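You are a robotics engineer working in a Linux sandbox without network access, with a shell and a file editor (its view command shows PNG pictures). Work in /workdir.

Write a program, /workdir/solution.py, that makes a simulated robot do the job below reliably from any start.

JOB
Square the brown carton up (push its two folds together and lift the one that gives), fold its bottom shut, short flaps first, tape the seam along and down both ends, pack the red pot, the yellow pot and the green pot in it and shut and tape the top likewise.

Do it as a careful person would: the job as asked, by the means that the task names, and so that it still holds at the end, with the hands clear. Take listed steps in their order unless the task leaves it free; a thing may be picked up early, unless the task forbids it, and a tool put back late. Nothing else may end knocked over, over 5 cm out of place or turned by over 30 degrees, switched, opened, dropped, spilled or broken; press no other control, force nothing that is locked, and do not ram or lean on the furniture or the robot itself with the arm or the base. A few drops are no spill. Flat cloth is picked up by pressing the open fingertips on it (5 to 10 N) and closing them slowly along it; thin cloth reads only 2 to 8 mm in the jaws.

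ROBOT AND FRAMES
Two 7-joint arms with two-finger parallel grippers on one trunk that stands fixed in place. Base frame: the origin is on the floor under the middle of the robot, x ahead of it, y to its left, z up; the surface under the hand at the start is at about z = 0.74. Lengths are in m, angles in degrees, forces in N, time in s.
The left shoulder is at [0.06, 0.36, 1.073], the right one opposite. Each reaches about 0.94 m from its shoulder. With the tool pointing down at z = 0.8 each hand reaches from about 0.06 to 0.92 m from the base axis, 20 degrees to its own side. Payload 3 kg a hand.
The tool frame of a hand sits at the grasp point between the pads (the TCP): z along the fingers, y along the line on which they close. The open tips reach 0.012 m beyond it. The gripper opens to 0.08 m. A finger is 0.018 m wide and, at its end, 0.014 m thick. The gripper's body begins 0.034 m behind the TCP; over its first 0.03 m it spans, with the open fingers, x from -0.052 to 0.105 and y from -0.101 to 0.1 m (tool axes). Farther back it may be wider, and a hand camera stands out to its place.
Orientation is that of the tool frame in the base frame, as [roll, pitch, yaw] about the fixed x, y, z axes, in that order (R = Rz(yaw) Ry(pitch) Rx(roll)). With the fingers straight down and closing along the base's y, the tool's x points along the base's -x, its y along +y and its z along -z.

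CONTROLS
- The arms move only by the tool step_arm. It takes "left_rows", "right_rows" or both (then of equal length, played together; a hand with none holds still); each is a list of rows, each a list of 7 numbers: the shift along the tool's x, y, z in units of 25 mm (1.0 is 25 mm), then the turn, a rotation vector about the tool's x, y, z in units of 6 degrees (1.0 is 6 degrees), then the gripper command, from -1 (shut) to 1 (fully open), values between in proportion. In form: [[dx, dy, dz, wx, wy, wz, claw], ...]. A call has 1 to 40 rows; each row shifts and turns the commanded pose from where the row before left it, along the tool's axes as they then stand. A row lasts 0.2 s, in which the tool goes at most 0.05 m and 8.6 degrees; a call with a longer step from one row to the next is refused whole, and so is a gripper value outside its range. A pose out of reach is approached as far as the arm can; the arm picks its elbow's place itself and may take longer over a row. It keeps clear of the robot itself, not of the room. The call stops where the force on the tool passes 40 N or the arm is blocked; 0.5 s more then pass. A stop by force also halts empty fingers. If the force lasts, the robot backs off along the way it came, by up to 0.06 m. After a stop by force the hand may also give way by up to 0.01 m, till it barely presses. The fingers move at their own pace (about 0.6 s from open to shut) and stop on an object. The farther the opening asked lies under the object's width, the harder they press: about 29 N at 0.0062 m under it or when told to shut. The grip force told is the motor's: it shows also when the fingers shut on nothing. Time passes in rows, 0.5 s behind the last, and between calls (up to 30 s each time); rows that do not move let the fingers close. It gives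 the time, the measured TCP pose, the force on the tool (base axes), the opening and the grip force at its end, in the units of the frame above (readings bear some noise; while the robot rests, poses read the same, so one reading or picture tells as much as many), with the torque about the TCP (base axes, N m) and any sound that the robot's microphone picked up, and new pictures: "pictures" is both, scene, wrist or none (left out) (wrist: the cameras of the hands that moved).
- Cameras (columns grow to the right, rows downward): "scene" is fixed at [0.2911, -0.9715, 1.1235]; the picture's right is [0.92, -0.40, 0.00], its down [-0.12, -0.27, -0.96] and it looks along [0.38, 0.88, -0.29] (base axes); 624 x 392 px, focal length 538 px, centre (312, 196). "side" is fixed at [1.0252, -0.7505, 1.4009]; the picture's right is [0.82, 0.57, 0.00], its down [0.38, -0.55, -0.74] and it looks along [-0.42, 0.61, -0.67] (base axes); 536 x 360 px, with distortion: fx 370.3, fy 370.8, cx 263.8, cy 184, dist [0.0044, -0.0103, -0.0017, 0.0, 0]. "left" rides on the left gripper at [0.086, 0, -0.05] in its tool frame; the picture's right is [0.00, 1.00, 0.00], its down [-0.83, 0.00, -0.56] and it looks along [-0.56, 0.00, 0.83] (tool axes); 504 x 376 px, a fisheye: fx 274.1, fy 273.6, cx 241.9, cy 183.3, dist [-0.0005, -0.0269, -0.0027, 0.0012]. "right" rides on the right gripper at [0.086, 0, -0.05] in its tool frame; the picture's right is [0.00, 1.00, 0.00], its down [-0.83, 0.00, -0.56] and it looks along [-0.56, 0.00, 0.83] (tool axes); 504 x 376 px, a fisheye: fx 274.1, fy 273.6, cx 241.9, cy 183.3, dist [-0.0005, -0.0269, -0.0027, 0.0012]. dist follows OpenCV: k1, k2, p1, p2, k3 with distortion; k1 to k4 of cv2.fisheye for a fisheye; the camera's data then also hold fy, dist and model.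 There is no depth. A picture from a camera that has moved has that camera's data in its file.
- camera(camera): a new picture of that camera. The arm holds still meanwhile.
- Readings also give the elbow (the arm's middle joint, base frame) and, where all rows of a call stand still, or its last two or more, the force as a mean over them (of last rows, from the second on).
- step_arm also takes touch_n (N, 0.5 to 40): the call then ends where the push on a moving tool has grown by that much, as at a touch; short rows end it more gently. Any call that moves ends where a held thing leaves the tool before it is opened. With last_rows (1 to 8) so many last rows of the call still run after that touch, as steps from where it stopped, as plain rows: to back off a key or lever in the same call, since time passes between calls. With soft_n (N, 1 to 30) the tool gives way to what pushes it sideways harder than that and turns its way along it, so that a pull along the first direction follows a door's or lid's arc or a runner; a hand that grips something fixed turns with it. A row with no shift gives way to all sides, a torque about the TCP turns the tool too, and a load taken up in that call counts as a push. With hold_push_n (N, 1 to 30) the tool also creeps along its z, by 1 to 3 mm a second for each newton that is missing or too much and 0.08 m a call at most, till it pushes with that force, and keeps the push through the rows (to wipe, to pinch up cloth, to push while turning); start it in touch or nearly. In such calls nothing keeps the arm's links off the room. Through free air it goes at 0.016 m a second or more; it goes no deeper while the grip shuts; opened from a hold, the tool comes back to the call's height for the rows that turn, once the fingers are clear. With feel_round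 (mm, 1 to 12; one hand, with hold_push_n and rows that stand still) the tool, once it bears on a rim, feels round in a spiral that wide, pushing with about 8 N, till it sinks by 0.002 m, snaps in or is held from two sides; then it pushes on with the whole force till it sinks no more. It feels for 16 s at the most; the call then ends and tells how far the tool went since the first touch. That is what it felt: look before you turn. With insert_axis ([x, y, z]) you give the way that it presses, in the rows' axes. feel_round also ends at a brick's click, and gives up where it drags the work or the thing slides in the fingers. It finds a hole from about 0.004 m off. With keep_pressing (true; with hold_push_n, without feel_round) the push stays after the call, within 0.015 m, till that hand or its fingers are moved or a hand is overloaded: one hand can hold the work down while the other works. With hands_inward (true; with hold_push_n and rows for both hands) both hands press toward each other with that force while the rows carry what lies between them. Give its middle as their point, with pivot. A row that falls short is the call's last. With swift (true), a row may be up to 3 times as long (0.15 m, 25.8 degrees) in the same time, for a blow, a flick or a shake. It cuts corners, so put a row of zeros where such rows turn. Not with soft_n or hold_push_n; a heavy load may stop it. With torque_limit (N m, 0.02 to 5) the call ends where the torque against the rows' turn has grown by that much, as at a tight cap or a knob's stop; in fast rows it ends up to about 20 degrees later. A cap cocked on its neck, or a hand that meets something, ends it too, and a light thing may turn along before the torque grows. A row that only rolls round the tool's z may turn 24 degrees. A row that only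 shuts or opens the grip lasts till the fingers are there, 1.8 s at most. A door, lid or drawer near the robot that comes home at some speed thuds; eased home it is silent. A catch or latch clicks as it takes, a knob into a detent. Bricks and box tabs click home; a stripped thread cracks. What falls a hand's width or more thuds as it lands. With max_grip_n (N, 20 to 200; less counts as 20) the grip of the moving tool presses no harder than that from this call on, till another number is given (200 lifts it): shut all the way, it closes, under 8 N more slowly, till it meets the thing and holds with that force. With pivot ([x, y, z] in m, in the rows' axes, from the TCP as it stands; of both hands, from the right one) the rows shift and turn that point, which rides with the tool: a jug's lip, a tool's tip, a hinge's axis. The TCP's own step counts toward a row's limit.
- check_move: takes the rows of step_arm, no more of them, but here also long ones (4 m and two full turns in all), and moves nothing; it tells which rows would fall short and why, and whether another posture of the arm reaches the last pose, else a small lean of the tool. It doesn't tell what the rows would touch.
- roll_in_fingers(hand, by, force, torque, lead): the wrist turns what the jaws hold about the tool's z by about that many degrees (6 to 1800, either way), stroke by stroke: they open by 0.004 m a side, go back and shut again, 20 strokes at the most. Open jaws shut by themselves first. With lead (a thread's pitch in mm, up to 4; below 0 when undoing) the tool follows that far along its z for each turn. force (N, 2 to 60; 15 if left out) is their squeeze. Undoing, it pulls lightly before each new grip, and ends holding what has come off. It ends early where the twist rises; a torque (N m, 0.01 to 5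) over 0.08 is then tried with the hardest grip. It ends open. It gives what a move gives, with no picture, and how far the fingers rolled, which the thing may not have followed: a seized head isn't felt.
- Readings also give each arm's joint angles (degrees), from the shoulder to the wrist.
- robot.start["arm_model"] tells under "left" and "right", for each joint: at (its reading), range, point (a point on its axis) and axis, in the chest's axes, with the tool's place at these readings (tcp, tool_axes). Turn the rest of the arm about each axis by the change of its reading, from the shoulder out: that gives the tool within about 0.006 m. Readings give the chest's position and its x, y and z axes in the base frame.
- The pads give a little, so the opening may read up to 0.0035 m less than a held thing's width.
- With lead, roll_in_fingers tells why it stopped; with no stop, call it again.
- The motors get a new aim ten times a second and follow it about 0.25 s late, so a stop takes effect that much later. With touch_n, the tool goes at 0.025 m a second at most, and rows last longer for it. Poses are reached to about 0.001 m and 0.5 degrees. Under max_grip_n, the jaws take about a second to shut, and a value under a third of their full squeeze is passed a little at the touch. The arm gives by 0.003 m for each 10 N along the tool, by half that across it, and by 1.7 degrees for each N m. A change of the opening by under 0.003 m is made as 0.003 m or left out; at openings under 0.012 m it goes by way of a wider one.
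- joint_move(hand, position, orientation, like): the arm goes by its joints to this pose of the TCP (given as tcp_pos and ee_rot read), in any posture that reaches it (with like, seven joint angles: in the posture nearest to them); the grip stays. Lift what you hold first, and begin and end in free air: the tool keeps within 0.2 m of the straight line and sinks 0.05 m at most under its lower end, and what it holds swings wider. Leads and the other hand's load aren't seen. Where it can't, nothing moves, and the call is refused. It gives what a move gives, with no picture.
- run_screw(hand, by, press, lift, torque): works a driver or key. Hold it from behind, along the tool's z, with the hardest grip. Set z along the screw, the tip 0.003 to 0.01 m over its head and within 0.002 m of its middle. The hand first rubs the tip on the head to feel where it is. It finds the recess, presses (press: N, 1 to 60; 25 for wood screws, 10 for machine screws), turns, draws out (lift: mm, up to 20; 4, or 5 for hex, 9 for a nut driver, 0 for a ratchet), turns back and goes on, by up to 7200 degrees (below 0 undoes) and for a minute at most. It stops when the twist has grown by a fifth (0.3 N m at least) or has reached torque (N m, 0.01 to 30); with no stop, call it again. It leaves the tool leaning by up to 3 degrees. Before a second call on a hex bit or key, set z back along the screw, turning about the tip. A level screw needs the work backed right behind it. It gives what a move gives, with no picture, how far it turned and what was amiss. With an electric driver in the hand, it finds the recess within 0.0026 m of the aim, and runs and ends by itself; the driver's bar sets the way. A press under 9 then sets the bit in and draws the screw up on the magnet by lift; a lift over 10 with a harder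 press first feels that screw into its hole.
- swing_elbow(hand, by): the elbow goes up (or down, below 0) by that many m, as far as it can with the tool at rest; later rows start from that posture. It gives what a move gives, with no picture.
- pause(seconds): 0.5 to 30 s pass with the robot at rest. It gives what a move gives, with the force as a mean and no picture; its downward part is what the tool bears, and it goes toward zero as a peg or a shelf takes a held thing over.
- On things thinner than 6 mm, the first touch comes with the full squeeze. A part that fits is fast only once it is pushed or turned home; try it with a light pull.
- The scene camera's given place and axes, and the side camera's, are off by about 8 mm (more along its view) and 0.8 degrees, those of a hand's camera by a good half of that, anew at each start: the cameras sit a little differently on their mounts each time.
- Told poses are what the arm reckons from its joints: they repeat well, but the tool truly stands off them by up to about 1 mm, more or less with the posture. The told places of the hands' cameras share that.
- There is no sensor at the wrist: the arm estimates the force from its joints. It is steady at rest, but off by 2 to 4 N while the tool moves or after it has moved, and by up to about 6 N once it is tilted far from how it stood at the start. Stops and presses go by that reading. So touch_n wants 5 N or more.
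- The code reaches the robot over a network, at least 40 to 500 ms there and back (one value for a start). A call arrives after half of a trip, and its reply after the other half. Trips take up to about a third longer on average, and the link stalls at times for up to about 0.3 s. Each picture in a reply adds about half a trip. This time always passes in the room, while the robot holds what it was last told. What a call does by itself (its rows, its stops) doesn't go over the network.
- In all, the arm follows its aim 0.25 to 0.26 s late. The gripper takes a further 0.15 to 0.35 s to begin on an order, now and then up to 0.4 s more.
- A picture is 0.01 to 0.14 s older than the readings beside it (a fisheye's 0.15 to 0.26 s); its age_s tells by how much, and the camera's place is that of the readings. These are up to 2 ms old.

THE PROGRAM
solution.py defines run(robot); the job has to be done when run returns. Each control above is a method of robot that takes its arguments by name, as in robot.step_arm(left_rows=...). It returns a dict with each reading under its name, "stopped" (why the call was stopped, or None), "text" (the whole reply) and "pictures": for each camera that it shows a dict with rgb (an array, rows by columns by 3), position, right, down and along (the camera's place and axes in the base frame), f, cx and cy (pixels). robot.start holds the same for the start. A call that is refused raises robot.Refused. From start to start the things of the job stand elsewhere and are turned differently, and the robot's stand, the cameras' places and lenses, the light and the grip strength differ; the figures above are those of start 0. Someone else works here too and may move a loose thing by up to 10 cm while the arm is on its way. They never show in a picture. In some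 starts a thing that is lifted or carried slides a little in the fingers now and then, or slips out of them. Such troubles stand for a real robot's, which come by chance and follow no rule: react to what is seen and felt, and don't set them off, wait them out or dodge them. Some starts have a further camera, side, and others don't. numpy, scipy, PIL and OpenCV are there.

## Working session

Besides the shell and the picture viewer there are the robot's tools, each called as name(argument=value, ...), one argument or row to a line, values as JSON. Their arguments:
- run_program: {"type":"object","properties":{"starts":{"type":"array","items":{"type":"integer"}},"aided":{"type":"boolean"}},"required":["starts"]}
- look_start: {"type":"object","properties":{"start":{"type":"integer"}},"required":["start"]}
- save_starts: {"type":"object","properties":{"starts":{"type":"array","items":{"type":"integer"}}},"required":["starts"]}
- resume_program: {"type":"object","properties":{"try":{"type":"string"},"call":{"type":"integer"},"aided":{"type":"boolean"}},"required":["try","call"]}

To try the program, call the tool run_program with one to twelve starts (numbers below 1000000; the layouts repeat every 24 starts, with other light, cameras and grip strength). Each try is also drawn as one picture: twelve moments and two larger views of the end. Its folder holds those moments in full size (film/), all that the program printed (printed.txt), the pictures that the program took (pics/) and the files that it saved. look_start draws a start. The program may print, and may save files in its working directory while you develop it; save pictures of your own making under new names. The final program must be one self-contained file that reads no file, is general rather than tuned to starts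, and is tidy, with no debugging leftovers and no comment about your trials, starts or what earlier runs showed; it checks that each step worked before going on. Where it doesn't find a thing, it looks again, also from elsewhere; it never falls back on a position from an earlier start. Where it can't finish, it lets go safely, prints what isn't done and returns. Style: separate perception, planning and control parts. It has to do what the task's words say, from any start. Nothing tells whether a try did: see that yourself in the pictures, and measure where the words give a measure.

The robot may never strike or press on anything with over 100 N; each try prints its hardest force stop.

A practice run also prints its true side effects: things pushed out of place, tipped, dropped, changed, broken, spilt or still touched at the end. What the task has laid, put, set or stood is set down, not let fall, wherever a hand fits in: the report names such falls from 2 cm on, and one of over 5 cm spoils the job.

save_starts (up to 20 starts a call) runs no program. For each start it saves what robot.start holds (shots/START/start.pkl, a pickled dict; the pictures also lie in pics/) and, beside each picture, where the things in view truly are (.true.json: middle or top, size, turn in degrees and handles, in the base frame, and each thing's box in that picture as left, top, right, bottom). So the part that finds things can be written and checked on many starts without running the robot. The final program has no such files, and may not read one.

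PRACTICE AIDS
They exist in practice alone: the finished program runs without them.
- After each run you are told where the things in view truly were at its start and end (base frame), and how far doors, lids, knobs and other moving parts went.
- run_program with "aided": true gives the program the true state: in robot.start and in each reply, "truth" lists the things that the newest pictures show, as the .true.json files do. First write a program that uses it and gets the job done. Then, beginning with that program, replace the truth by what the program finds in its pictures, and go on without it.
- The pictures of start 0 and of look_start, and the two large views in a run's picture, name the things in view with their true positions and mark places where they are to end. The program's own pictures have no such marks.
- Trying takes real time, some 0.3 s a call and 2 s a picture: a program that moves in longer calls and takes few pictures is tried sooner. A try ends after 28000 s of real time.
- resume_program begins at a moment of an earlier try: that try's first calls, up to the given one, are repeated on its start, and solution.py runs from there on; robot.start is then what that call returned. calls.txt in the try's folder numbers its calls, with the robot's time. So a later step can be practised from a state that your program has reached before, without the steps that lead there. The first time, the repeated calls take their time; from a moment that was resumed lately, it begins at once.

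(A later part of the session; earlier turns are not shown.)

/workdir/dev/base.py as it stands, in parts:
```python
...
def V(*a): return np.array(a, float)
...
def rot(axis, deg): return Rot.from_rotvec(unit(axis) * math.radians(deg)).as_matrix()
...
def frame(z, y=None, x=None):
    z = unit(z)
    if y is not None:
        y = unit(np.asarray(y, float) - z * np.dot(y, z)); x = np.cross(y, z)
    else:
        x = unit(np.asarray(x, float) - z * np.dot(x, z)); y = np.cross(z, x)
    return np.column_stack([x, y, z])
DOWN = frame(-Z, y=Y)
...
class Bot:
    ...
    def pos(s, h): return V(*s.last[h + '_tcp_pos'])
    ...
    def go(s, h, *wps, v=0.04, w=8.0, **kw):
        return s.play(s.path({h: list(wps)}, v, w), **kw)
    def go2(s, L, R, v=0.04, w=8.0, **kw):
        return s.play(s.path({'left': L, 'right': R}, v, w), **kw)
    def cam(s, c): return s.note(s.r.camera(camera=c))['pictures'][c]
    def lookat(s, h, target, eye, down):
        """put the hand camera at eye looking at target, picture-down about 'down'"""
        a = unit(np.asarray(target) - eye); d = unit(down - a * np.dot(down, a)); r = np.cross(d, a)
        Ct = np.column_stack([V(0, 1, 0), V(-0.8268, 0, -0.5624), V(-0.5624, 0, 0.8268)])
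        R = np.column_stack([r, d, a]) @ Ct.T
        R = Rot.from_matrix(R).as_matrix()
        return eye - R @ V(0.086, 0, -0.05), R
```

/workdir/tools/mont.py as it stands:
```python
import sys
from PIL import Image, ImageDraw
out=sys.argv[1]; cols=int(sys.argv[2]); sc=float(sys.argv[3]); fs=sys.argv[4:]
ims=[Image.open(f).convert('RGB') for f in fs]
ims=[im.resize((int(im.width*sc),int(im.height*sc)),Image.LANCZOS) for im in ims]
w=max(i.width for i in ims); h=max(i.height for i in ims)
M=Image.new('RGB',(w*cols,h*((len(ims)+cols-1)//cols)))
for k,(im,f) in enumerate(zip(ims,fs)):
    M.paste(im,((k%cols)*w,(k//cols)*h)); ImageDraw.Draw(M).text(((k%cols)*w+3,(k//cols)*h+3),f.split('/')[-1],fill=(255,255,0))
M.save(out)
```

run_program(
  starts=[17],
  aided=true,
)

```text
start 17: the program ran to its end; ended at 27 s after 11 calls; force stops 0; side effects: mail gun is still touched; picture: runs/004_start17/film.png
truly, at the start (base frame, m): brown carton middle [0.671, -0.167, 0.742], turned -92.0 degrees; red pot middle [0.55, 0.119, 0.76], turned -1.0 degrees; brown carton inside top [0.626, -0.165, 0.818], turned -92.0 degrees; yellow pot middle [0.502, -0.014, 0.76], turned 105.0 degrees; green pot middle [0.699, 0.071, 0.76], turned -85.0 degrees; brown carton back bottom flap middle [0.576, -0.313, 0.751], turned to 0.0 degrees (shut 90.0, open 0.0); brown carton right bottom flap middle [0.578, -0.348, 0.744], turned to -0.0 degrees (shut 90.0, open 0.0); brown carton back wall middle [0.665, -0.316, 0.751], turned to 178.0 degrees (shut 90.0, open 0.0); brown carton right wall middle [0.663, -0.352, 0.744], turned to 2.0 degrees (shut 90.0, open 0.0); brown carton front bottom flap middle [0.582, -0.163, 0.742], turned to 0.0 degrees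 (shut 90.0, open 0.0); brown carton left bottom flap middle [0.588, -0.128, 0.748], turned to 0.0 degrees (shut 90.0, open 0.0); brown carton left wall middle [0.672, -0.132, 0.748], turned to 2.0 degrees (shut 90.0, open 0.0); brown carton back top flap middle [0.754, -0.32, 0.751], turned to 0.0 degrees (shut 90.0, open 0.0); brown carton right top flap middle [0.748, -0.355, 0.744], turned to -0.0 degrees (shut 90.0, open 0.0); brown carton front top flap middle [0.76, -0.17, 0.742], turned to 0.0 degrees (shut 90.0, open 0.0); red tape gun middle [0.668, -0.556, 0.769], turned -3.0 degrees
truly, at the end (base frame, m): red pot middle [0.582, 0.342, 0.76], turned -29.0 degrees; brown carton inside top [0.593, 0.197, 0.822], turned -108.0 degrees; yellow pot middle [0.427, 0.033, 0.76], turned -164.0 degrees; green pot middle [0.738, 0.292, 0.76], turned -95.0 degrees; red tape gun middle [0.481, -0.153, 0.86], turned 90.0 degrees; brown carton back wall middle [0.59, 0.043, 0.749], turned to 178.0 degrees (shut 90.0, open 0.0); brown carton right wall middle [0.579, 0.009, 0.742], turned to 2.0 degrees (shut 90.0, open 0.0); brown carton right bottom flap middle [0.498, 0.036, 0.742], turned to 0.1 degrees (shut 90.0, open 0.0); brown carton back bottom flap middle [0.505, 0.07, 0.749], turned to 0.0 degrees (shut 90.0, open 0.0); brown carton right top flap middle [0.66, -0.017, 0.742], turned to 0.1 degrees (shut 90.0, open 0.0); brown carton back top flap middle [0.674, 0.015, 0.749], turned to 0.3 degrees (shut 90.0, open 0.0); brown carton front bottom flap middle [0.552, 0.213, 0.746], turned to 0.0 degrees (shut 90.0, open 0.0); brown carton front top flap middle [0.721, 0.158, 0.746], turned to 0.1 degrees (shut 90.0, open 0.0); brown carton left wall middle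 [0.647, 0.219, 0.753], turned to 2.0 degrees (shut 90.0, open 0.0); brown carton left bottom flap middle [0.566, 0.245, 0.753], turned to 0.0 degrees (shut 90.0, open 0.0); brown carton left top flap middle [0.728, 0.192, 0.753], turned to 0.0 degrees (shut 90.0, open 0.0)
truly, parts that move: brown carton back bottom flap turns from 90 (shut) to 0 (open) degrees: 0 at the start, 0 to 0 on the way, 0 at the end; brown carton right bottom flap turns from 90 (shut) to 0 (open) degrees: -0 at the start, -0 to 0.1 on the way, 0.1 at the end; brown carton back wall turns from 90 (shut) to 0 (open) degrees: 178 at the start, 178 to 178 on the way, 178 at the end; brown carton right wall turns from 90 (shut) to 0 (open) degrees: 2 at the start, 2 to 2 on the way, 2 at the end; brown carton front bottom flap turns from 90 (shut) to 0 (open) degrees: 0 at the start, 0 to 0 on the way, 0 at the end; brown carton left bottom flap turns from 90 (shut) to 0 (open) degrees: 0 at the start, 0 to 0 on the way, 0 at the end; brown carton left wall turns from 90 (shut) to 0 (open) degrees: 2 at the start, 2 to 2 on the way, 2 at the end; brown carton back top flap turns from 90 (shut) to 0 (open) degrees: 0 at the start, 0 to 0.3 on the way, 0.3 at the end
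right_mean force: [1.2, -3.72, 0.44]
right_wrist_torque: [0.48, 0.1, -0.04]
right_opening: 0.08
right_finger_force: 0.0
right_joint angles: [-15.0, 35.6, -5.6, 118.1, 7.1, 26.6, -22.7]
right_elbow: [0.3, -0.4331, 1.2819]
chest position: [-0.0, 0.0, 1.0732]
chest axes: [[1.0, 0.0, 0.0], [0.0, 1.0, 0.0], [0.0, 0.0, 1.0]]
t=8.1 r at [ 0.6039 -0.5695  0.7686] err [0.  0.1 0.1] 0.1deg F [-2.2 -1.6  3.6] open 0.022 q [-15.   35.6  -5.6 118.1   7.1  26.7 -22.7]
26.3
t=11.0 r at [ 0.6038 -0.569   0.8485] err [-0.1589  0.5701 -0.5   ] 0.4deg F [ 1.7 -3.1 -3.5] open 0.022 q [-13.6  25.2  -7.3 120.2   4.9  35.1 -21. ]
clock: 12.7
left_tcp_pos: [0.5727, 0.2355, 1.0625]
left_ee_rot: [180.0, 0.0, 180.0]
left_wrist_force: [-0.5, -1.4, -3.6]
left_mean force: [-0.5, -1.45, -3.7]
left_wrist_torque: [0.21, -0.12, -0.19]
left_opening: 0.08
left_finger_force: 0.1
left_joint angles: [6.1, -2.9, 7.4, 123.3, 0.4, 59.6, 13.3]
left_elbow: [0.124, 0.3422, 1.3931]
right_tcp_pos: [0.6037, -0.569, 0.8484]
right_ee_rot: [-179.7, -0.3, 176.8]
right_wrist_force: [1.7, -3.1, -3.4]
right_mean force: [1.68, -3.11, -3.35]
right_wrist_torque: [0.23, 0.28, -0.09]
right_opening: 0.022
right_finger_force: 25.9
right_joint angles: [-13.6, 25.2, -7.3, 120.2, 4.9, 35.0, -21.0]
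right_elbow: [0.2601, -0.4192, 1.3241]
chest position: [0.0001, -0.0001, 1.0732]
chest axes: [[1.0, 0.0, -0.0001], [0.0, 1.0, 0.0001], [0.0001, -0.0001, 1.0]]
{'name': 'red tape gun', 'centre': [0.663, -0.556, 0.824], 'size': [0.307, 0.125, 0.058], 'yaw': -3.0, 'tilt': 23, 'foot_top_z': [0.737, 0.911], 'handles': [[0.576, -0.568, 0.86]]}
t=16.3 r at [ 0.4982 -0.2015  0.9009] err [-1.8 -1.5  0.9] 0.6deg F [-0.1  0.1 -2.7] open 0.022 q [  1.9   3.   17.8 144.2  -1.5  32.6 -69.5]
{'name': 'red tape gun', 'centre': [0.481, -0.153, 0.86], 'size': [0.307, 0.125, 0.058], 'yaw': 90.0, 'tilt': 40, 'foot_top_z': [0.739, 0.98], 'handles': [[0.498, -0.225, 0.919]]}
t=18.9 l at [ 0.5395 -0.0043  0.9529] err [-0.0291 -0.1045  0.1464] 0.3deg F [-1.8  3.2 -1.3] open 0.08 q [16.3 33.3 17.  90.  14.6 84.2 25. ]
t=20.9 l at [0.5392 0.0253 0.9384] err [-0.3291  0.2438  0.2722] 0.3deg F [-2.4  0.  -2.1] open 0.08 q [ -0.3  30.6  24.2 105.2  39.3  74.1 -11.7]
t=23.4 l at [0.4928 0.0098 0.9576] err [0.1279 0.2947 0.0002] 0.2deg F [-0.3 -2.8 -2.9] open 0.08 q [ 18.2   5.   22.1 140.7  19.5  10.5  24.1]
t=26.7 l at [ 0.5626 -0.0047  0.9259] err [-1.3176  0.7404  0.0649] 1.7deg F [-0.9 -0.1 -0.6] open 0.08 q [ 16.3  73.3  22.6  34.1  20.  128.   29.9]
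```

```bash
cd /workdir; ls runs/004_start17/pics | grep png | tr '\n' ' '; head -30 runs/004_start17/printed.txt | cut -c1-200 | grep -i -E "t=|right_wrist|mean"; python3 tools/mont.py v/b.png 3 1.25 $(ls runs/004_start17/pics/*_right.png | tail -n +2) $(ls runs/004_start17/pics/*_left.png | tail -n +2) $(ls runs/004_start17/pics/*_scene.png | tail -n +2)
```

```text
000_left.png 000_right.png 000_scene.png 000_side.png 001_right.png 005_right.png 006_right.png 009_right.png 009_scene.png 010_left.png 011_left.png 012_left.png 014_left.png t=2.4 r at [ 0.6043 -0.5695  0.8697] err [0.3411 0.0701 0.7   ] 0.2deg F [ 0.3 -1.6  1.1] open 0.08 q [-13.7  22.9  -7.4 120.2   4.9  37.2 -21.7]
t=4.1 r at [ 0.6039 -0.5696  0.7685] err [-0.0589 -0.0299 -0.5   ] 0.3deg F [ 1.3 -3.8  0.4] open 0.08 q [-15.   35.6  -5.6 118.1   7.1  26.6 -22.7]
left_mean force: [-1.18, -0.29, -3.46]
right_wrist_force: [1.2, -3.7, 0.5]
right_mean force: [1.2, -3.72, 0.44]
right_wrist_torque: [0.48, 0.1, -0.04]
t=8.1 r at [ 0.6039 -0.5695  0.7686] err [0.  0.1 0.1] 0.1deg F [-2.2 -1.6  3.6] open 0.022 q [-15.   35.6  -5.6 118.1   7.1  26.7 -22.7]
t=11.0 r at [ 0.6038 -0.569   0.8485] err [-0.1589  0.5701 -0.5   ] 0.4deg F [ 1.7 -3.1 -3.5] open 0.022 q [-13.6  25.2  -7.3 120.2   4.9  35.1 -21. ]
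```

View /workdir/v/b.png

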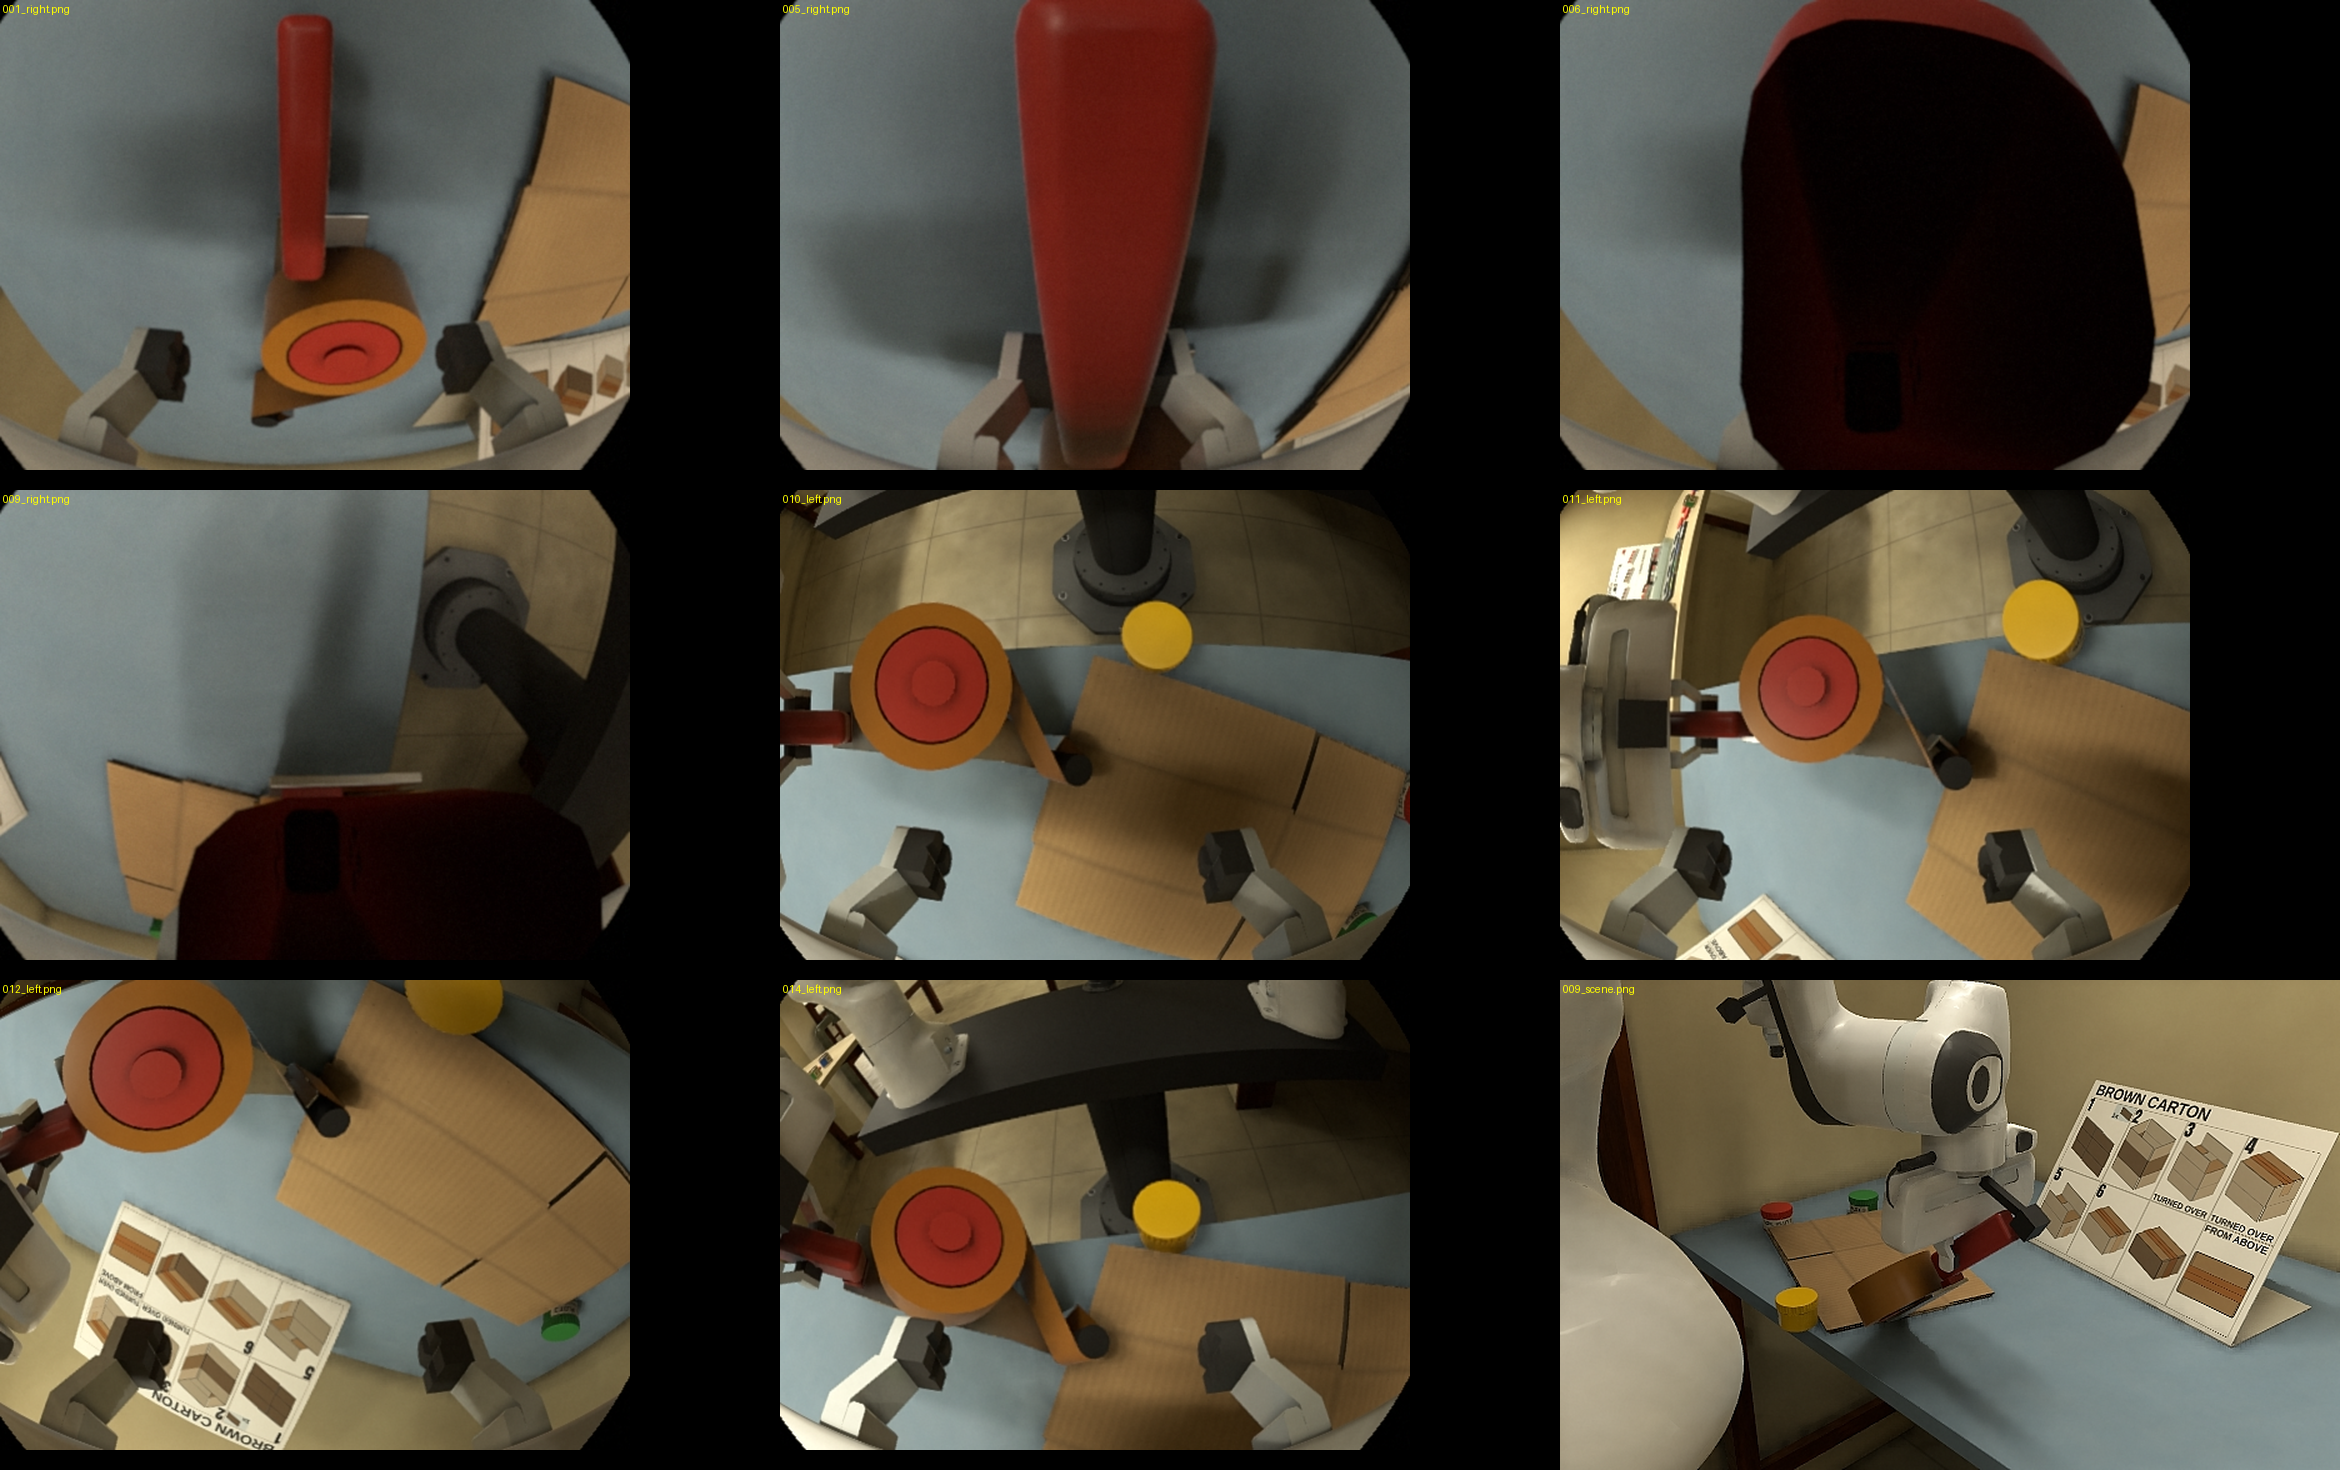

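```bash
cd /workdir; cat > dev/e2.py <<'E'
def run(robot):
    b = Bot(robot)
    g = b.truth['red tape gun']; c = V(*g['centre']); u = rot(Z, g['yaw']) @ X; n = np.cross(Z, u)
    hp = V(*g['handles'][0])
    R = frame(-Z, y=n)
    gp = hp + 0.052*u
    b.go('right', (gp + 0.1*Z, R, 0.045))
    b.go('right', (gp, R), hold=2, v=0.02)
    b.go('right', (None, None, 0.0), hold=5, pictures='wrist')
    print(b.last['right_finger_force'], b.last['right_wrist_torque'], b.truth['red tape gun'])
    for dz in (0.01,0.03,0.06,0.2):
        b.go('right', (gp + dz*Z, R), v=0.01, hold=3, pictures='wrist')
        print(b.last['right_wrist_torque'], b.truth['red tape gun'])
    R2 = rot(Z,90)@DOWN
    b.go('right', (V(0.5,-0.2,1.0), R2), v=0.02, w=4, hold=3, pictures='both')
    print(b.last['right_wrist_torque'], b.truth['red tape gun'])
    tip = b.pos('right') - b.R('right')[:,0]*0.18
    for eye, down in [(tip + V(0,0.0,0.12), X), (tip + V(0,0.08,0.08), X), (tip + V(-0.08,0.03,0.08), X), (tip + V(0,-0.08,0.2), X)]:
        p, Rr = b.lookat('left', tip, eye, down)
        b.go('left', (p, Rr), hold=2, pictures='wrist')
    print(b.truth['red tape gun'])
E
cat dev/base.py dev/kin.py dev/e2.py > solution.py
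```

```text
(no output)
```

run_program(
  starts=[17],
  aided=true,
)

```text
start 17: the program ran to its end; ended at 33 s after 12 calls; force stops 0; side effects: mail gun is still touched; picture: runs/005_start17/film.png
truly, at the start (base frame, m): brown carton middle [0.671, -0.167, 0.742], turned -92.0 degrees; red pot middle [0.55, 0.119, 0.76], turned -1.0 degrees; brown carton inside top [0.626, -0.165, 0.818], turned -92.0 degrees; yellow pot middle [0.502, -0.014, 0.76], turned 105.0 degrees; green pot middle [0.699, 0.071, 0.76], turned -85.0 degrees; brown carton back bottom flap middle [0.576, -0.313, 0.751], turned to 0.0 degrees (shut 90.0, open 0.0); brown carton right bottom flap middle [0.578, -0.348, 0.744], turned to -0.0 degrees (shut 90.0, open 0.0); brown carton back wall middle [0.665, -0.316, 0.751], turned to 178.0 degrees (shut 90.0, open 0.0); brown carton right wall middle [0.663, -0.352, 0.744], turned to 2.0 degrees (shut 90.0, open 0.0); brown carton front bottom flap middle [0.582, -0.163, 0.742], turned to 0.0 degrees (shut 90.0, open 0.0); brown carton left bottom flap middle [0.588, -0.128, 0.748], turned to 0.0 degrees (shut 90.0, open 0.0); brown carton left wall middle [0.672, -0.132, 0.748], turned to 2.0 degrees (shut 90.0, open 0.0); brown carton back top flap middle [0.754, -0.32, 0.751], turned to 0.0 degrees (shut 90.0, open 0.0); brown carton right top flap middle [0.748, -0.355, 0.744], turned to -0.0 degrees (shut 90.0, open 0.0); brown carton front top flap middle [0.76, -0.17, 0.742], turned to 0.0 degrees (shut 90.0, open 0.0); red tape gun middle [0.668, -0.556, 0.769], turned -3.0 degrees
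truly, at the end (base frame, m): red pot middle [0.55, 0.119, 0.76], turned -1.0 degrees; brown carton inside top [0.626, -0.165, 0.818], turned -92.0 degrees; yellow pot middle [0.502, -0.014, 0.76], turned 105.0 degrees; green pot middle [0.699, 0.071, 0.76], turned -85.0 degrees; red tape gun middle [0.484, -0.158, 0.999], turned 90.0 degrees; brown carton front bottom flap middle [0.582, -0.163, 0.742], turned to 0.0 degrees (shut 90.0, open 0.0); brown carton left bottom flap middle [0.588, -0.128, 0.748], turned to 0.0 degrees (shut 90.0, open 0.0); brown carton back bottom flap middle [0.576, -0.313, 0.751], turned to 0.0 degrees (shut 90.0, open 0.0); brown carton right bottom flap middle [0.578, -0.348, 0.744], turned to -0.0 degrees (shut 90.0, open 0.0); brown carton left wall middle [0.672, -0.132, 0.748], turned to 2.0 degrees (shut 90.0, open 0.0); brown carton back wall middle [0.665, -0.316, 0.751], turned to 178.0 degrees (shut 90.0, open 0.0); brown carton right wall middle [0.663, -0.352, 0.744], turned to 2.0 degrees (shut 90.0, open 0.0); brown carton left top flap middle [0.757, -0.135, 0.748], turned to 0.0 degrees (shut 90.0, open 0.0); brown carton front top flap middle [0.76, -0.17, 0.742], turned to 0.0 degrees (shut 90.0, open 0.0); brown carton back top flap middle [0.754, -0.32, 0.751], turned to 0.0 degrees (shut 90.0, open 0.0); brown carton right top flap middle [0.748, -0.355, 0.744], turned to -0.0 degrees (shut 90.0, open 0.0)
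truly, parts that move: brown carton back bottom flap turns from 90 (shut) to 0 (open) degrees: 0 at the start, 0 to 0 on the way, 0 at the end; brown carton right bottom flap turns from 90 (shut) to 0 (open) degrees: -0 at the start, -0 to -0 on the way, -0 at the end; brown carton back wall turns from 90 (shut) to 0 (open) degrees: 178 at the start, 178 to 178 on the way, 178 at the end; brown carton right wall turns from 90 (shut) to 0 (open) degrees: 2 at the start, 2 to 2 on the way, 2 at the end; brown carton front bottom flap turns from 90 (shut) to 0 (open) degrees: 0 at the start, 0 to 0 on the way, 0 at the end; brown carton left bottom flap turns from 90 (shut) to 0 (open) degrees: 0 at the start, 0 to 0 on the way, 0 at the end; brown carton left wall turns from 90 (shut) to 0 (open) degrees: 2 at the start, 2 to 2 on the way, 2 at the end; brown carton back top flap turns from 90 (shut) to 0 (open) degrees: 0 at the start, 0 to 0 on the way, 0 at the end
.7 r at [ 0.6253 -0.571   0.7789] err [-0.6287 -0.2785 -0.1   ] 0.5deg F [-0.3 -2.1 -3.2] open 0.022 q [-14.8  36.4  -5.4 114.2   6.5  29.4 -21.4]
[0.19, 0.27, -0.06] {'name': 'red tape gun', 'centre': [0.667, -0.557, 0.779], 'size': [0.307, 0.125, 0.058], 'yaw': -3.0, 'tilt': 0, 'foot_top_z': [0.75, 0.809], 'handles': [[0.573, -0.568, 0.779]]}
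t=10.6 r at [ 0.6264 -0.5708  0.799 ] err [ 0.4713 -0.0785  0.    ] 0.3deg F [ 0.4 -2.8 -3.4] open 0.022 q [-14.3  34.   -5.9 114.3   5.7  32.  -21.2]
[0.19, 0.32, -0.11] {'name': 'red tape gun', 'centre': [0.668, -0.556, 0.799], 'size': [0.307, 0.125, 0.058], 'yaw': -3.0, 'tilt': 0, 'foot_top_z': [0.768, 0.829], 'handles': [[0.574, -0.568, 0.8]]}
t=12.7 r at [ 0.6262 -0.57    0.8288] err [ 0.2713  0.7215 -0.2   ] 0.3deg F [-1.6 -3.2 -2.9] open 0.022 q [-14.5  30.3  -5.9 115.2   5.7  34.9 -21.5]
[0.39, 0.06, -0.07] {'name': 'red tape gun', 'centre': [0.668, -0.555, 0.829], 'size': [0.307, 0.125, 0.058], 'yaw': -3.0, 'tilt': 0, 'foot_top_z': [0.799, 0.859], 'handles': [[0.574, -0.568, 0.829]]}
t=17.0 r at [ 0.6254 -0.5702  0.9686] err [-0.5287  0.5215 -0.4   ] 0.2deg F [ 0.8 -3.8 -3.5] open 0.022 q [-13.3  15.9  -7.5 113.4   2.5  50.8 -19.1]
[0.39, 0.33, -0.1] {'name': 'red tape gun', 'centre': [0.668, -0.556, 0.968], 'size': [0.307, 0.125, 0.058], 'yaw': -3.0, 'tilt': 0, 'foot_top_z': [0.938, 0.999], 'handles': [[0.573, -0.568, 0.969]]}
t=23.2 r at [ 0.5014 -0.1992  1.0003] err [1.4 0.8 0.3] 0.4deg F [ 1.3 -3.  -4.5] open 0.022 q [  7.7  -8.3  12.2 139.2   2.2  48.6 -71.4]
[0.16, -0.02, -0.04] {'name': 'red tape gun', 'centre': [0.484, -0.158, 1.0], 'size': [0.307, 0.125, 0.058], 'yaw': 90.0, 'tilt': 1, 'foot_top_z': [0.969, 1.031], 'handles': [[0.501, -0.252, 1.001]]}
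t=25.7 l at [ 0.5444 -0.0189  1.0301] err [-0.6154  0.3011 -0.4888] 0.3deg F [-3.1  0.2  1.2] open 0.08 q [19.6 34.6 17.1 75.5  9.7 99.3 35.6]
t=27.9 l at [ 0.5455 -0.0026  1.0175] err [0.4846 0.0365 0.6354] 0.4deg F [-1.3 -0.8 -2.1] open 0.08 q [ 1.5 26.3 24.6 99.9 40.7 79.9 -5.4]
t=30.5 l at [ 0.5145 -0.0022  1.0463] err [-0.2237 -0.3217 -0.194 ] 0.4deg F [-0.8 -2.4 -3.3] open 0.08 q [ 11.7  -0.4  25.5 129.   20.3  33.5  23.5]
t=32.9 l at [ 0.5423 -0.0567  1.1084] err [-2.7154  9.1832 -8.6052] 7.5deg F [ 0.   1.8 -2.9] open 0.08 q [ 29.8  51.5  22.2  34.6  -6.1 126.7  53. ]
{'name': 'red tape gun', 'centre': [0.484, -0.159, 0.999], 'size': [0.307, 0.125, 0.058], 'yaw': 90.0, 'tilt': 1, 'foot_top_z': [0.968, 1.03], 'handles': [[0.501, -0.252, 1.0]]}
```

```bash
cd /workdir; python3 tools/mont.py v/b.png 2 1.6 $(ls runs/005_start17/pics/*_left.png | tail -n +2)
```

```text
(no output)
```

View /workdir/v/b.png

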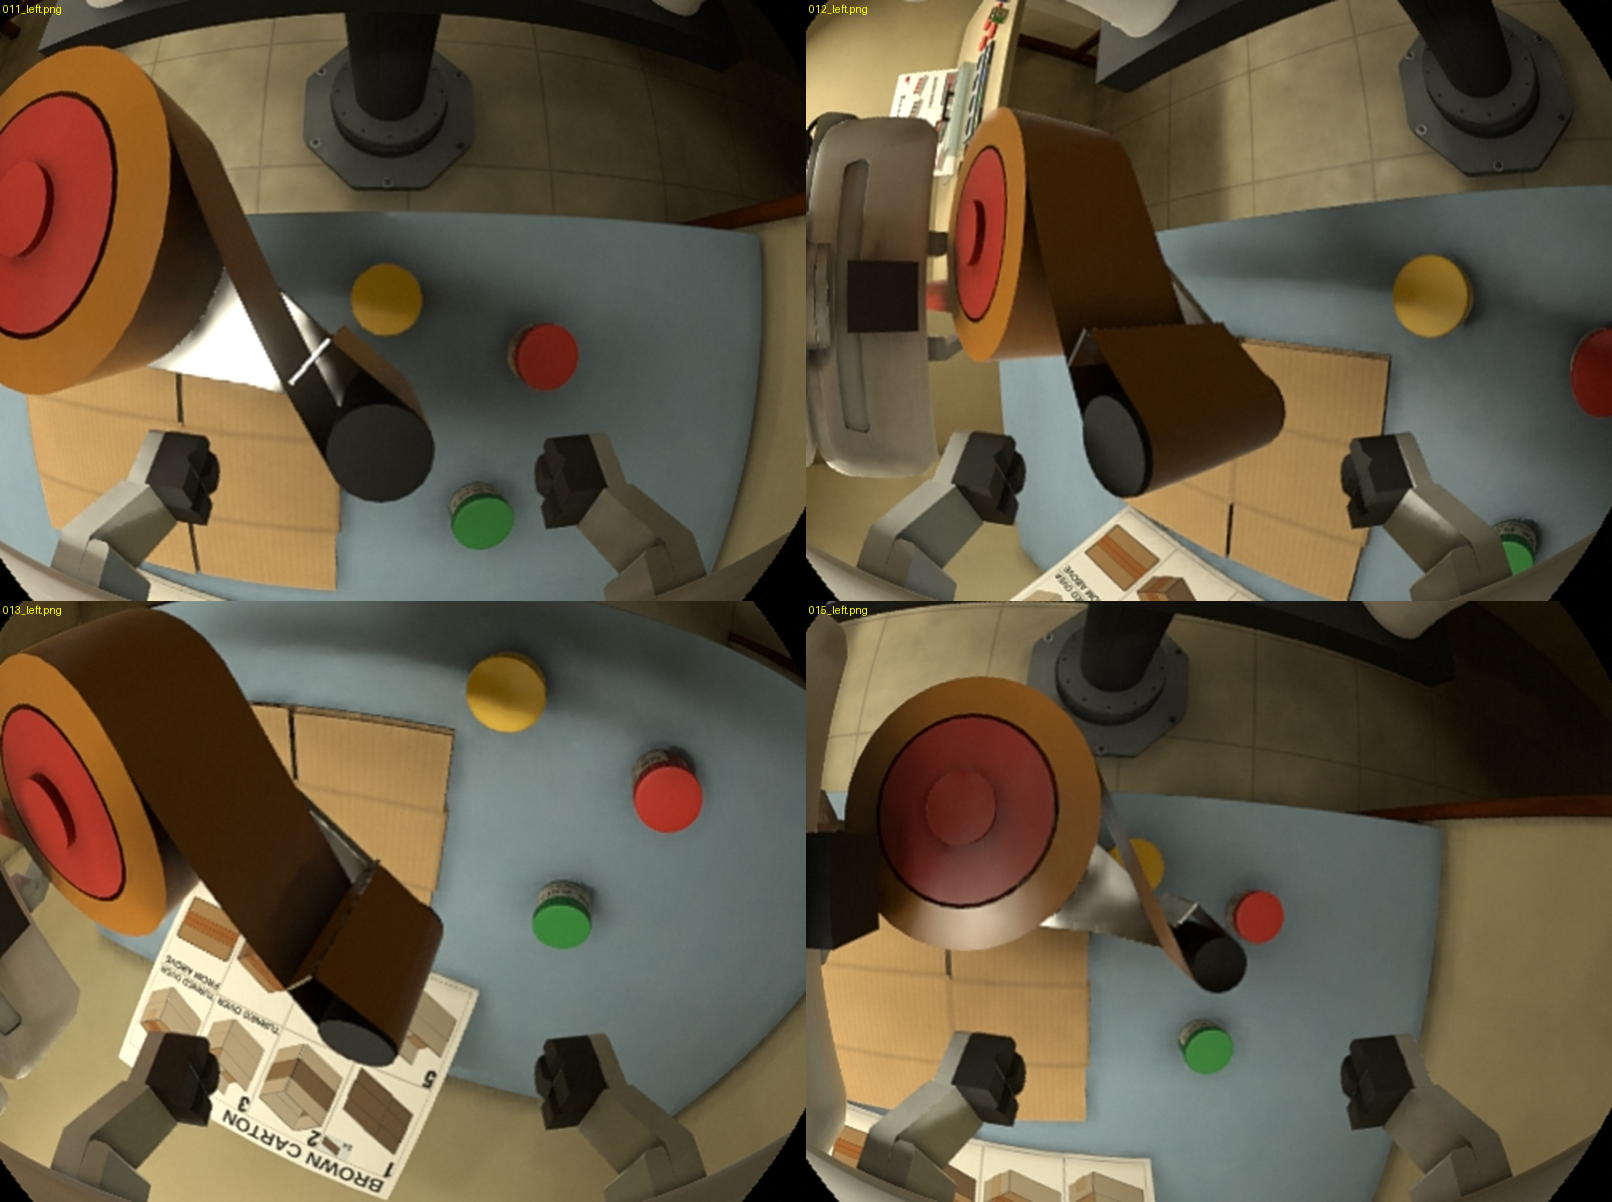

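```bash
cd /workdir; cat > dev/cam.py <<'E'
class Cam:
    def __init__(s, d):
        s.rgb = d.get('rgb'); s.p = np.array(d['position'], float)
        s.R = np.array([d['right'], d['down'], d['along']], float)
        s.f = V(d['f'], d.get('fy', d['f'])); s.c = V(d['cx'], d['cy'])
        s.fish = d.get('model') == 'fisheye'
        s.k = np.array(d['dist'], float) if d.get('dist') is not None else np.zeros(5)
    def project(s, P):
        q = (np.asarray(P, float) - s.p) @ s.R.T
        if s.fish:
            r = np.hypot(q[..., 0], q[..., 1]) + 1e-12; t = np.arctan2(r, q[..., 2]); t2 = t * t
            k = s.k; td = t * (1 + t2 * (k[0] + t2 * (k[1] + t2 * (k[2] + t2 * k[3]))))
            xy = q[..., :2] * (td / r)[..., None]
        else:
            xy = q[..., :2] / q[..., 2:]; r2 = (xy ** 2).sum(-1); k = s.k; x, y = xy[..., 0], xy[..., 1]
            rad = 1 + r2 * (k[0] + r2 * (k[1] + r2 * k[4]))
            xy = np.stack([x * rad + 2 * k[2] * x * y + k[3] * (r2 + 2 * x * x), y * rad + k[2] * (r2 + 2 * y * y) + 2 * k[3] * x * y], -1)
        return xy * s.f + s.c
    def ray(s, uv):
        xy = (np.asarray(uv, float) - s.c) / s.f
        if s.fish:
            td = np.hypot(xy[..., 0], xy[..., 1]) + 1e-12; t = td.copy(); k = s.k
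            for _ in range(12):
                t2 = t * t; t = td / (1 + t2 * (k[0] + t2 * (k[1] + t2 * (k[2] + t2 * k[3]))))
            d = np.concatenate([xy * (np.sin(t) / td)[..., None], np.cos(t)[..., None]], -1)
        else:
            d = np.concatenate([xy, np.ones(xy.shape[:-1] + (1,))], -1); d /= np.linalg.norm(d, axis=-1, keepdims=True)
        return d @ s.R
    def on_plane(s, uv, p0, n=Z):
        d = s.ray(uv); return s.p + d * (np.dot(np.asarray(p0) - s.p, n) / (d @ n))[..., None]
    def ortho(s, o, ex, ey, nx, ny, res):
        g = np.asarray(o) + (np.arange(nx)[None, :, None] * np.asarray(ex) + np.arange(ny)[:, None, None] * np.asarray(ey)) * res
        uv = s.project(g).astype(np.float32)
        return cv2.remap(s.rgb, uv[..., 0], uv[..., 1], cv2.INTER_LINEAR)
E
cat > tools/lib.py <<'E'
import sys
for f in ('base','kin','cam'): exec(open(f'/workdir/dev/{f}.py').read())
from PIL import Image, ImageDraw
import glob, pickle
def load(f):
    f=f.replace('.png','')
    d=json.load(open(f+'.json')); d['rgb']=np.array(Image.open(f+'.png').convert('RGB')); return Cam(d)
def tri(obs):
    A=np.zeros((3,3)); b=np.zeros(3)
    for c,uv in obs:
        d=c.ray(uv); M=np.eye(3)-np.outer(d,d); A+=M; b+=M@c.p
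    P=np.linalg.solve(A,b); return P,[np.linalg.norm(c.project(P)-uv) for c,uv in obs]
E
python3 - <<'E'
exec(open('/workdir/tools/lib.py').read())
c=[load(f'/workdir/runs/005_start17/pics/0{k}_left') for k in (11,12,13,15)]
off=[(0,0),(806,0),(0,601),(806,601)]
def px(i,x,y): return (c[i],(V(x,y)-off[i]+0.5)/1.6-0.5)
tcp=V(0.5014,-0.1992,1.0003)
def show(n,obs):
    P,e=tri(obs); d=P-tcp; print(n,'u %.4f n %.4f z %.4f'%(d[1],-d[0],d[2]),np.round(e,1))
show('roller top',[px(0,380,452),px(1,1115,445),px(2,355,1040),px(3,1220,964)])
show('knob top',[px(0,18,210),px(1,975,232),px(2,42,812),px(3,961,806)])
show('blade tip top',[px(0,329,340),px(1,1085,330),px(2,313,972),px(3,1197,906)])
show('blade root top',[px(0,290,383),px(1,1069,366),px(2,272,990),px(3,1178,921)])
show('blade tip bottom',[px(0,346,328),px(1,1222,322),px(2,378,862)])
for z in (0.026,0.029):
  for i,nm,pts in [(3,'roll',[(847,812),(1101,812),(975,677),(975,950)]),(3,'core',[(879,812),(1058,812),(968,714),(968,908)]),(0,'roller',[(327,452),(433,452),(380,403),(380,500)])]:
    P=np.array([c[i].on_plane(px(i,*p)[1],tcp+z*Z) for p in pts])-tcp
    print(z,nm,'centre u,n',P[:2,1].mean(),-P[2:,0].mean(),'dia',np.linalg.norm(P[0]-P[1]),np.linalg.norm(P[2]-P[3]))
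E
```

```text
roller top u 0.1792 n -0.0359 z 0.0275 [0.6 2.5 1.7 2.5]
knob top u 0.0746 n 0.0254 z 0.0305 [3.3 2.3 4.5 2.4]
blade tip top u 0.1680 n -0.0104 z 0.0266 [0.2 1.6 1.8 0.4]
blade root top u 0.1591 n -0.0186 z 0.0295 [3.6 6.1 6.  4.3]
blade tip bottom u 0.1672 n -0.0114 z -0.0233 [0.7 1.  0.5]
0.026 roll centre u,n 0.07596179431038445 0.024944342533699898 dia 0.10576799615506817 0.10628002530510268
0.026 core centre u,n 0.07589739710076679 0.0250583657460485 dia 0.0734264370394965 0.07434378276278415
0.026 roller centre u,n 0.1790695250938263 -0.03704582682204666 dia 0.024387434135976386 0.02448344294735704
0.029 roll centre u,n 0.07669481314463727 0.02466075928535491 dia 0.10385075151177396 0.10435349916664165
0.029 core centre u,n 0.07663158325603989 0.02477271561167904 dia 0.07209544422307061 0.07299616132297547
0.029 roller centre u,n 0.17910801753093286 -0.035899450591951376 dia 0.023624532129637194 0.02371753753711653
```

```bash
cd /workdir; cat > dev/dbg.py <<'E'
def state(b, tag='', cam='scene'):
    b.truth = {}
    for c in ([cam] if isinstance(cam, str) else cam): b.cam(c)
    T = b.truth; o = []
    for n, t in T.items():
        if 'now' in t: o.append(''.join(w[0] for w in n.split()[2:4]) + '=%.0f' % t['now'])
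    c = T.get('brown carton')
    print('  ##', tag, ' '.join(sorted(o)), (c['centre'], c['yaw'], c['tilt']) if c else '', T.get('brown carton inside', {}).get('top'))
E
cat > dev/e3.py <<'E'
def run(robot):
    b = Bot(robot)
    c = b.truth['brown carton']; C = V(*c['centre']); C[2] = 0.74
    a = rot(Z, c['yaw']) @ X; d = np.cross(Z, a)
    LF = C - 0.111*a; H = C + 0.11*a + 0.003*Z
    def hand(out, tilt):
        z = -Z*math.cos(math.radians(tilt)) - out*math.sin(math.radians(tilt))
        return frame(z, x=out)
    RL = hand(-a, 20); RR = hand(a, 0)
    def tcp(tip, R): return tip - 0.012*R[:,2] + 0.009*R[:,0]
    pl = tcp(LF + 0.008*Z, RL)
    def pr(th, sq=0.0):
        t = math.radians(th); f = H + 0.152*(a*math.cos(t) + Z*math.sin(t))
        return tcp(f - sq*a - min(0.015, f[2]-0.742)*Z, RR)
    b.go2([(pl - 0.015*a + 0.1*Z, RL, 0.05), (pl - 0.015*a, RL)], [(pr(1) + 0.015*a + 0.1*Z, RR, 0.05), (pr(1) + 0.015*a, RR)], pictures='both', hold=2)
    b.go2([(pl, RL)], [(pr(1, 0.002), RR)], v=0.005, hold=2)
    state(b, 'touch')
    for th in (10, 20, 40, 60):
        b.go('right', *[(pr(t, 0.002), RR) for t in np.linspace(th-9, th, 4)], v=0.01, hold=2)
        state(b, th)
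    b.go('right', (b.pos('right') + 0.1*a, RR), v=0.01, hold=3)
    state(b, 'released')
    robot.pause(seconds=10)
    state(b, 'later', ['scene', 'side'])
E
cat > mk.sh <<'E'
#!/bin/bash
cd /workdir; cat dev/base.py dev/kin.py dev/cam.py dev/dbg.py "$@" > solution.py
E
chmod +x mk.sh; ./mk.sh dev/e3.py
```

```text
(no output)
```

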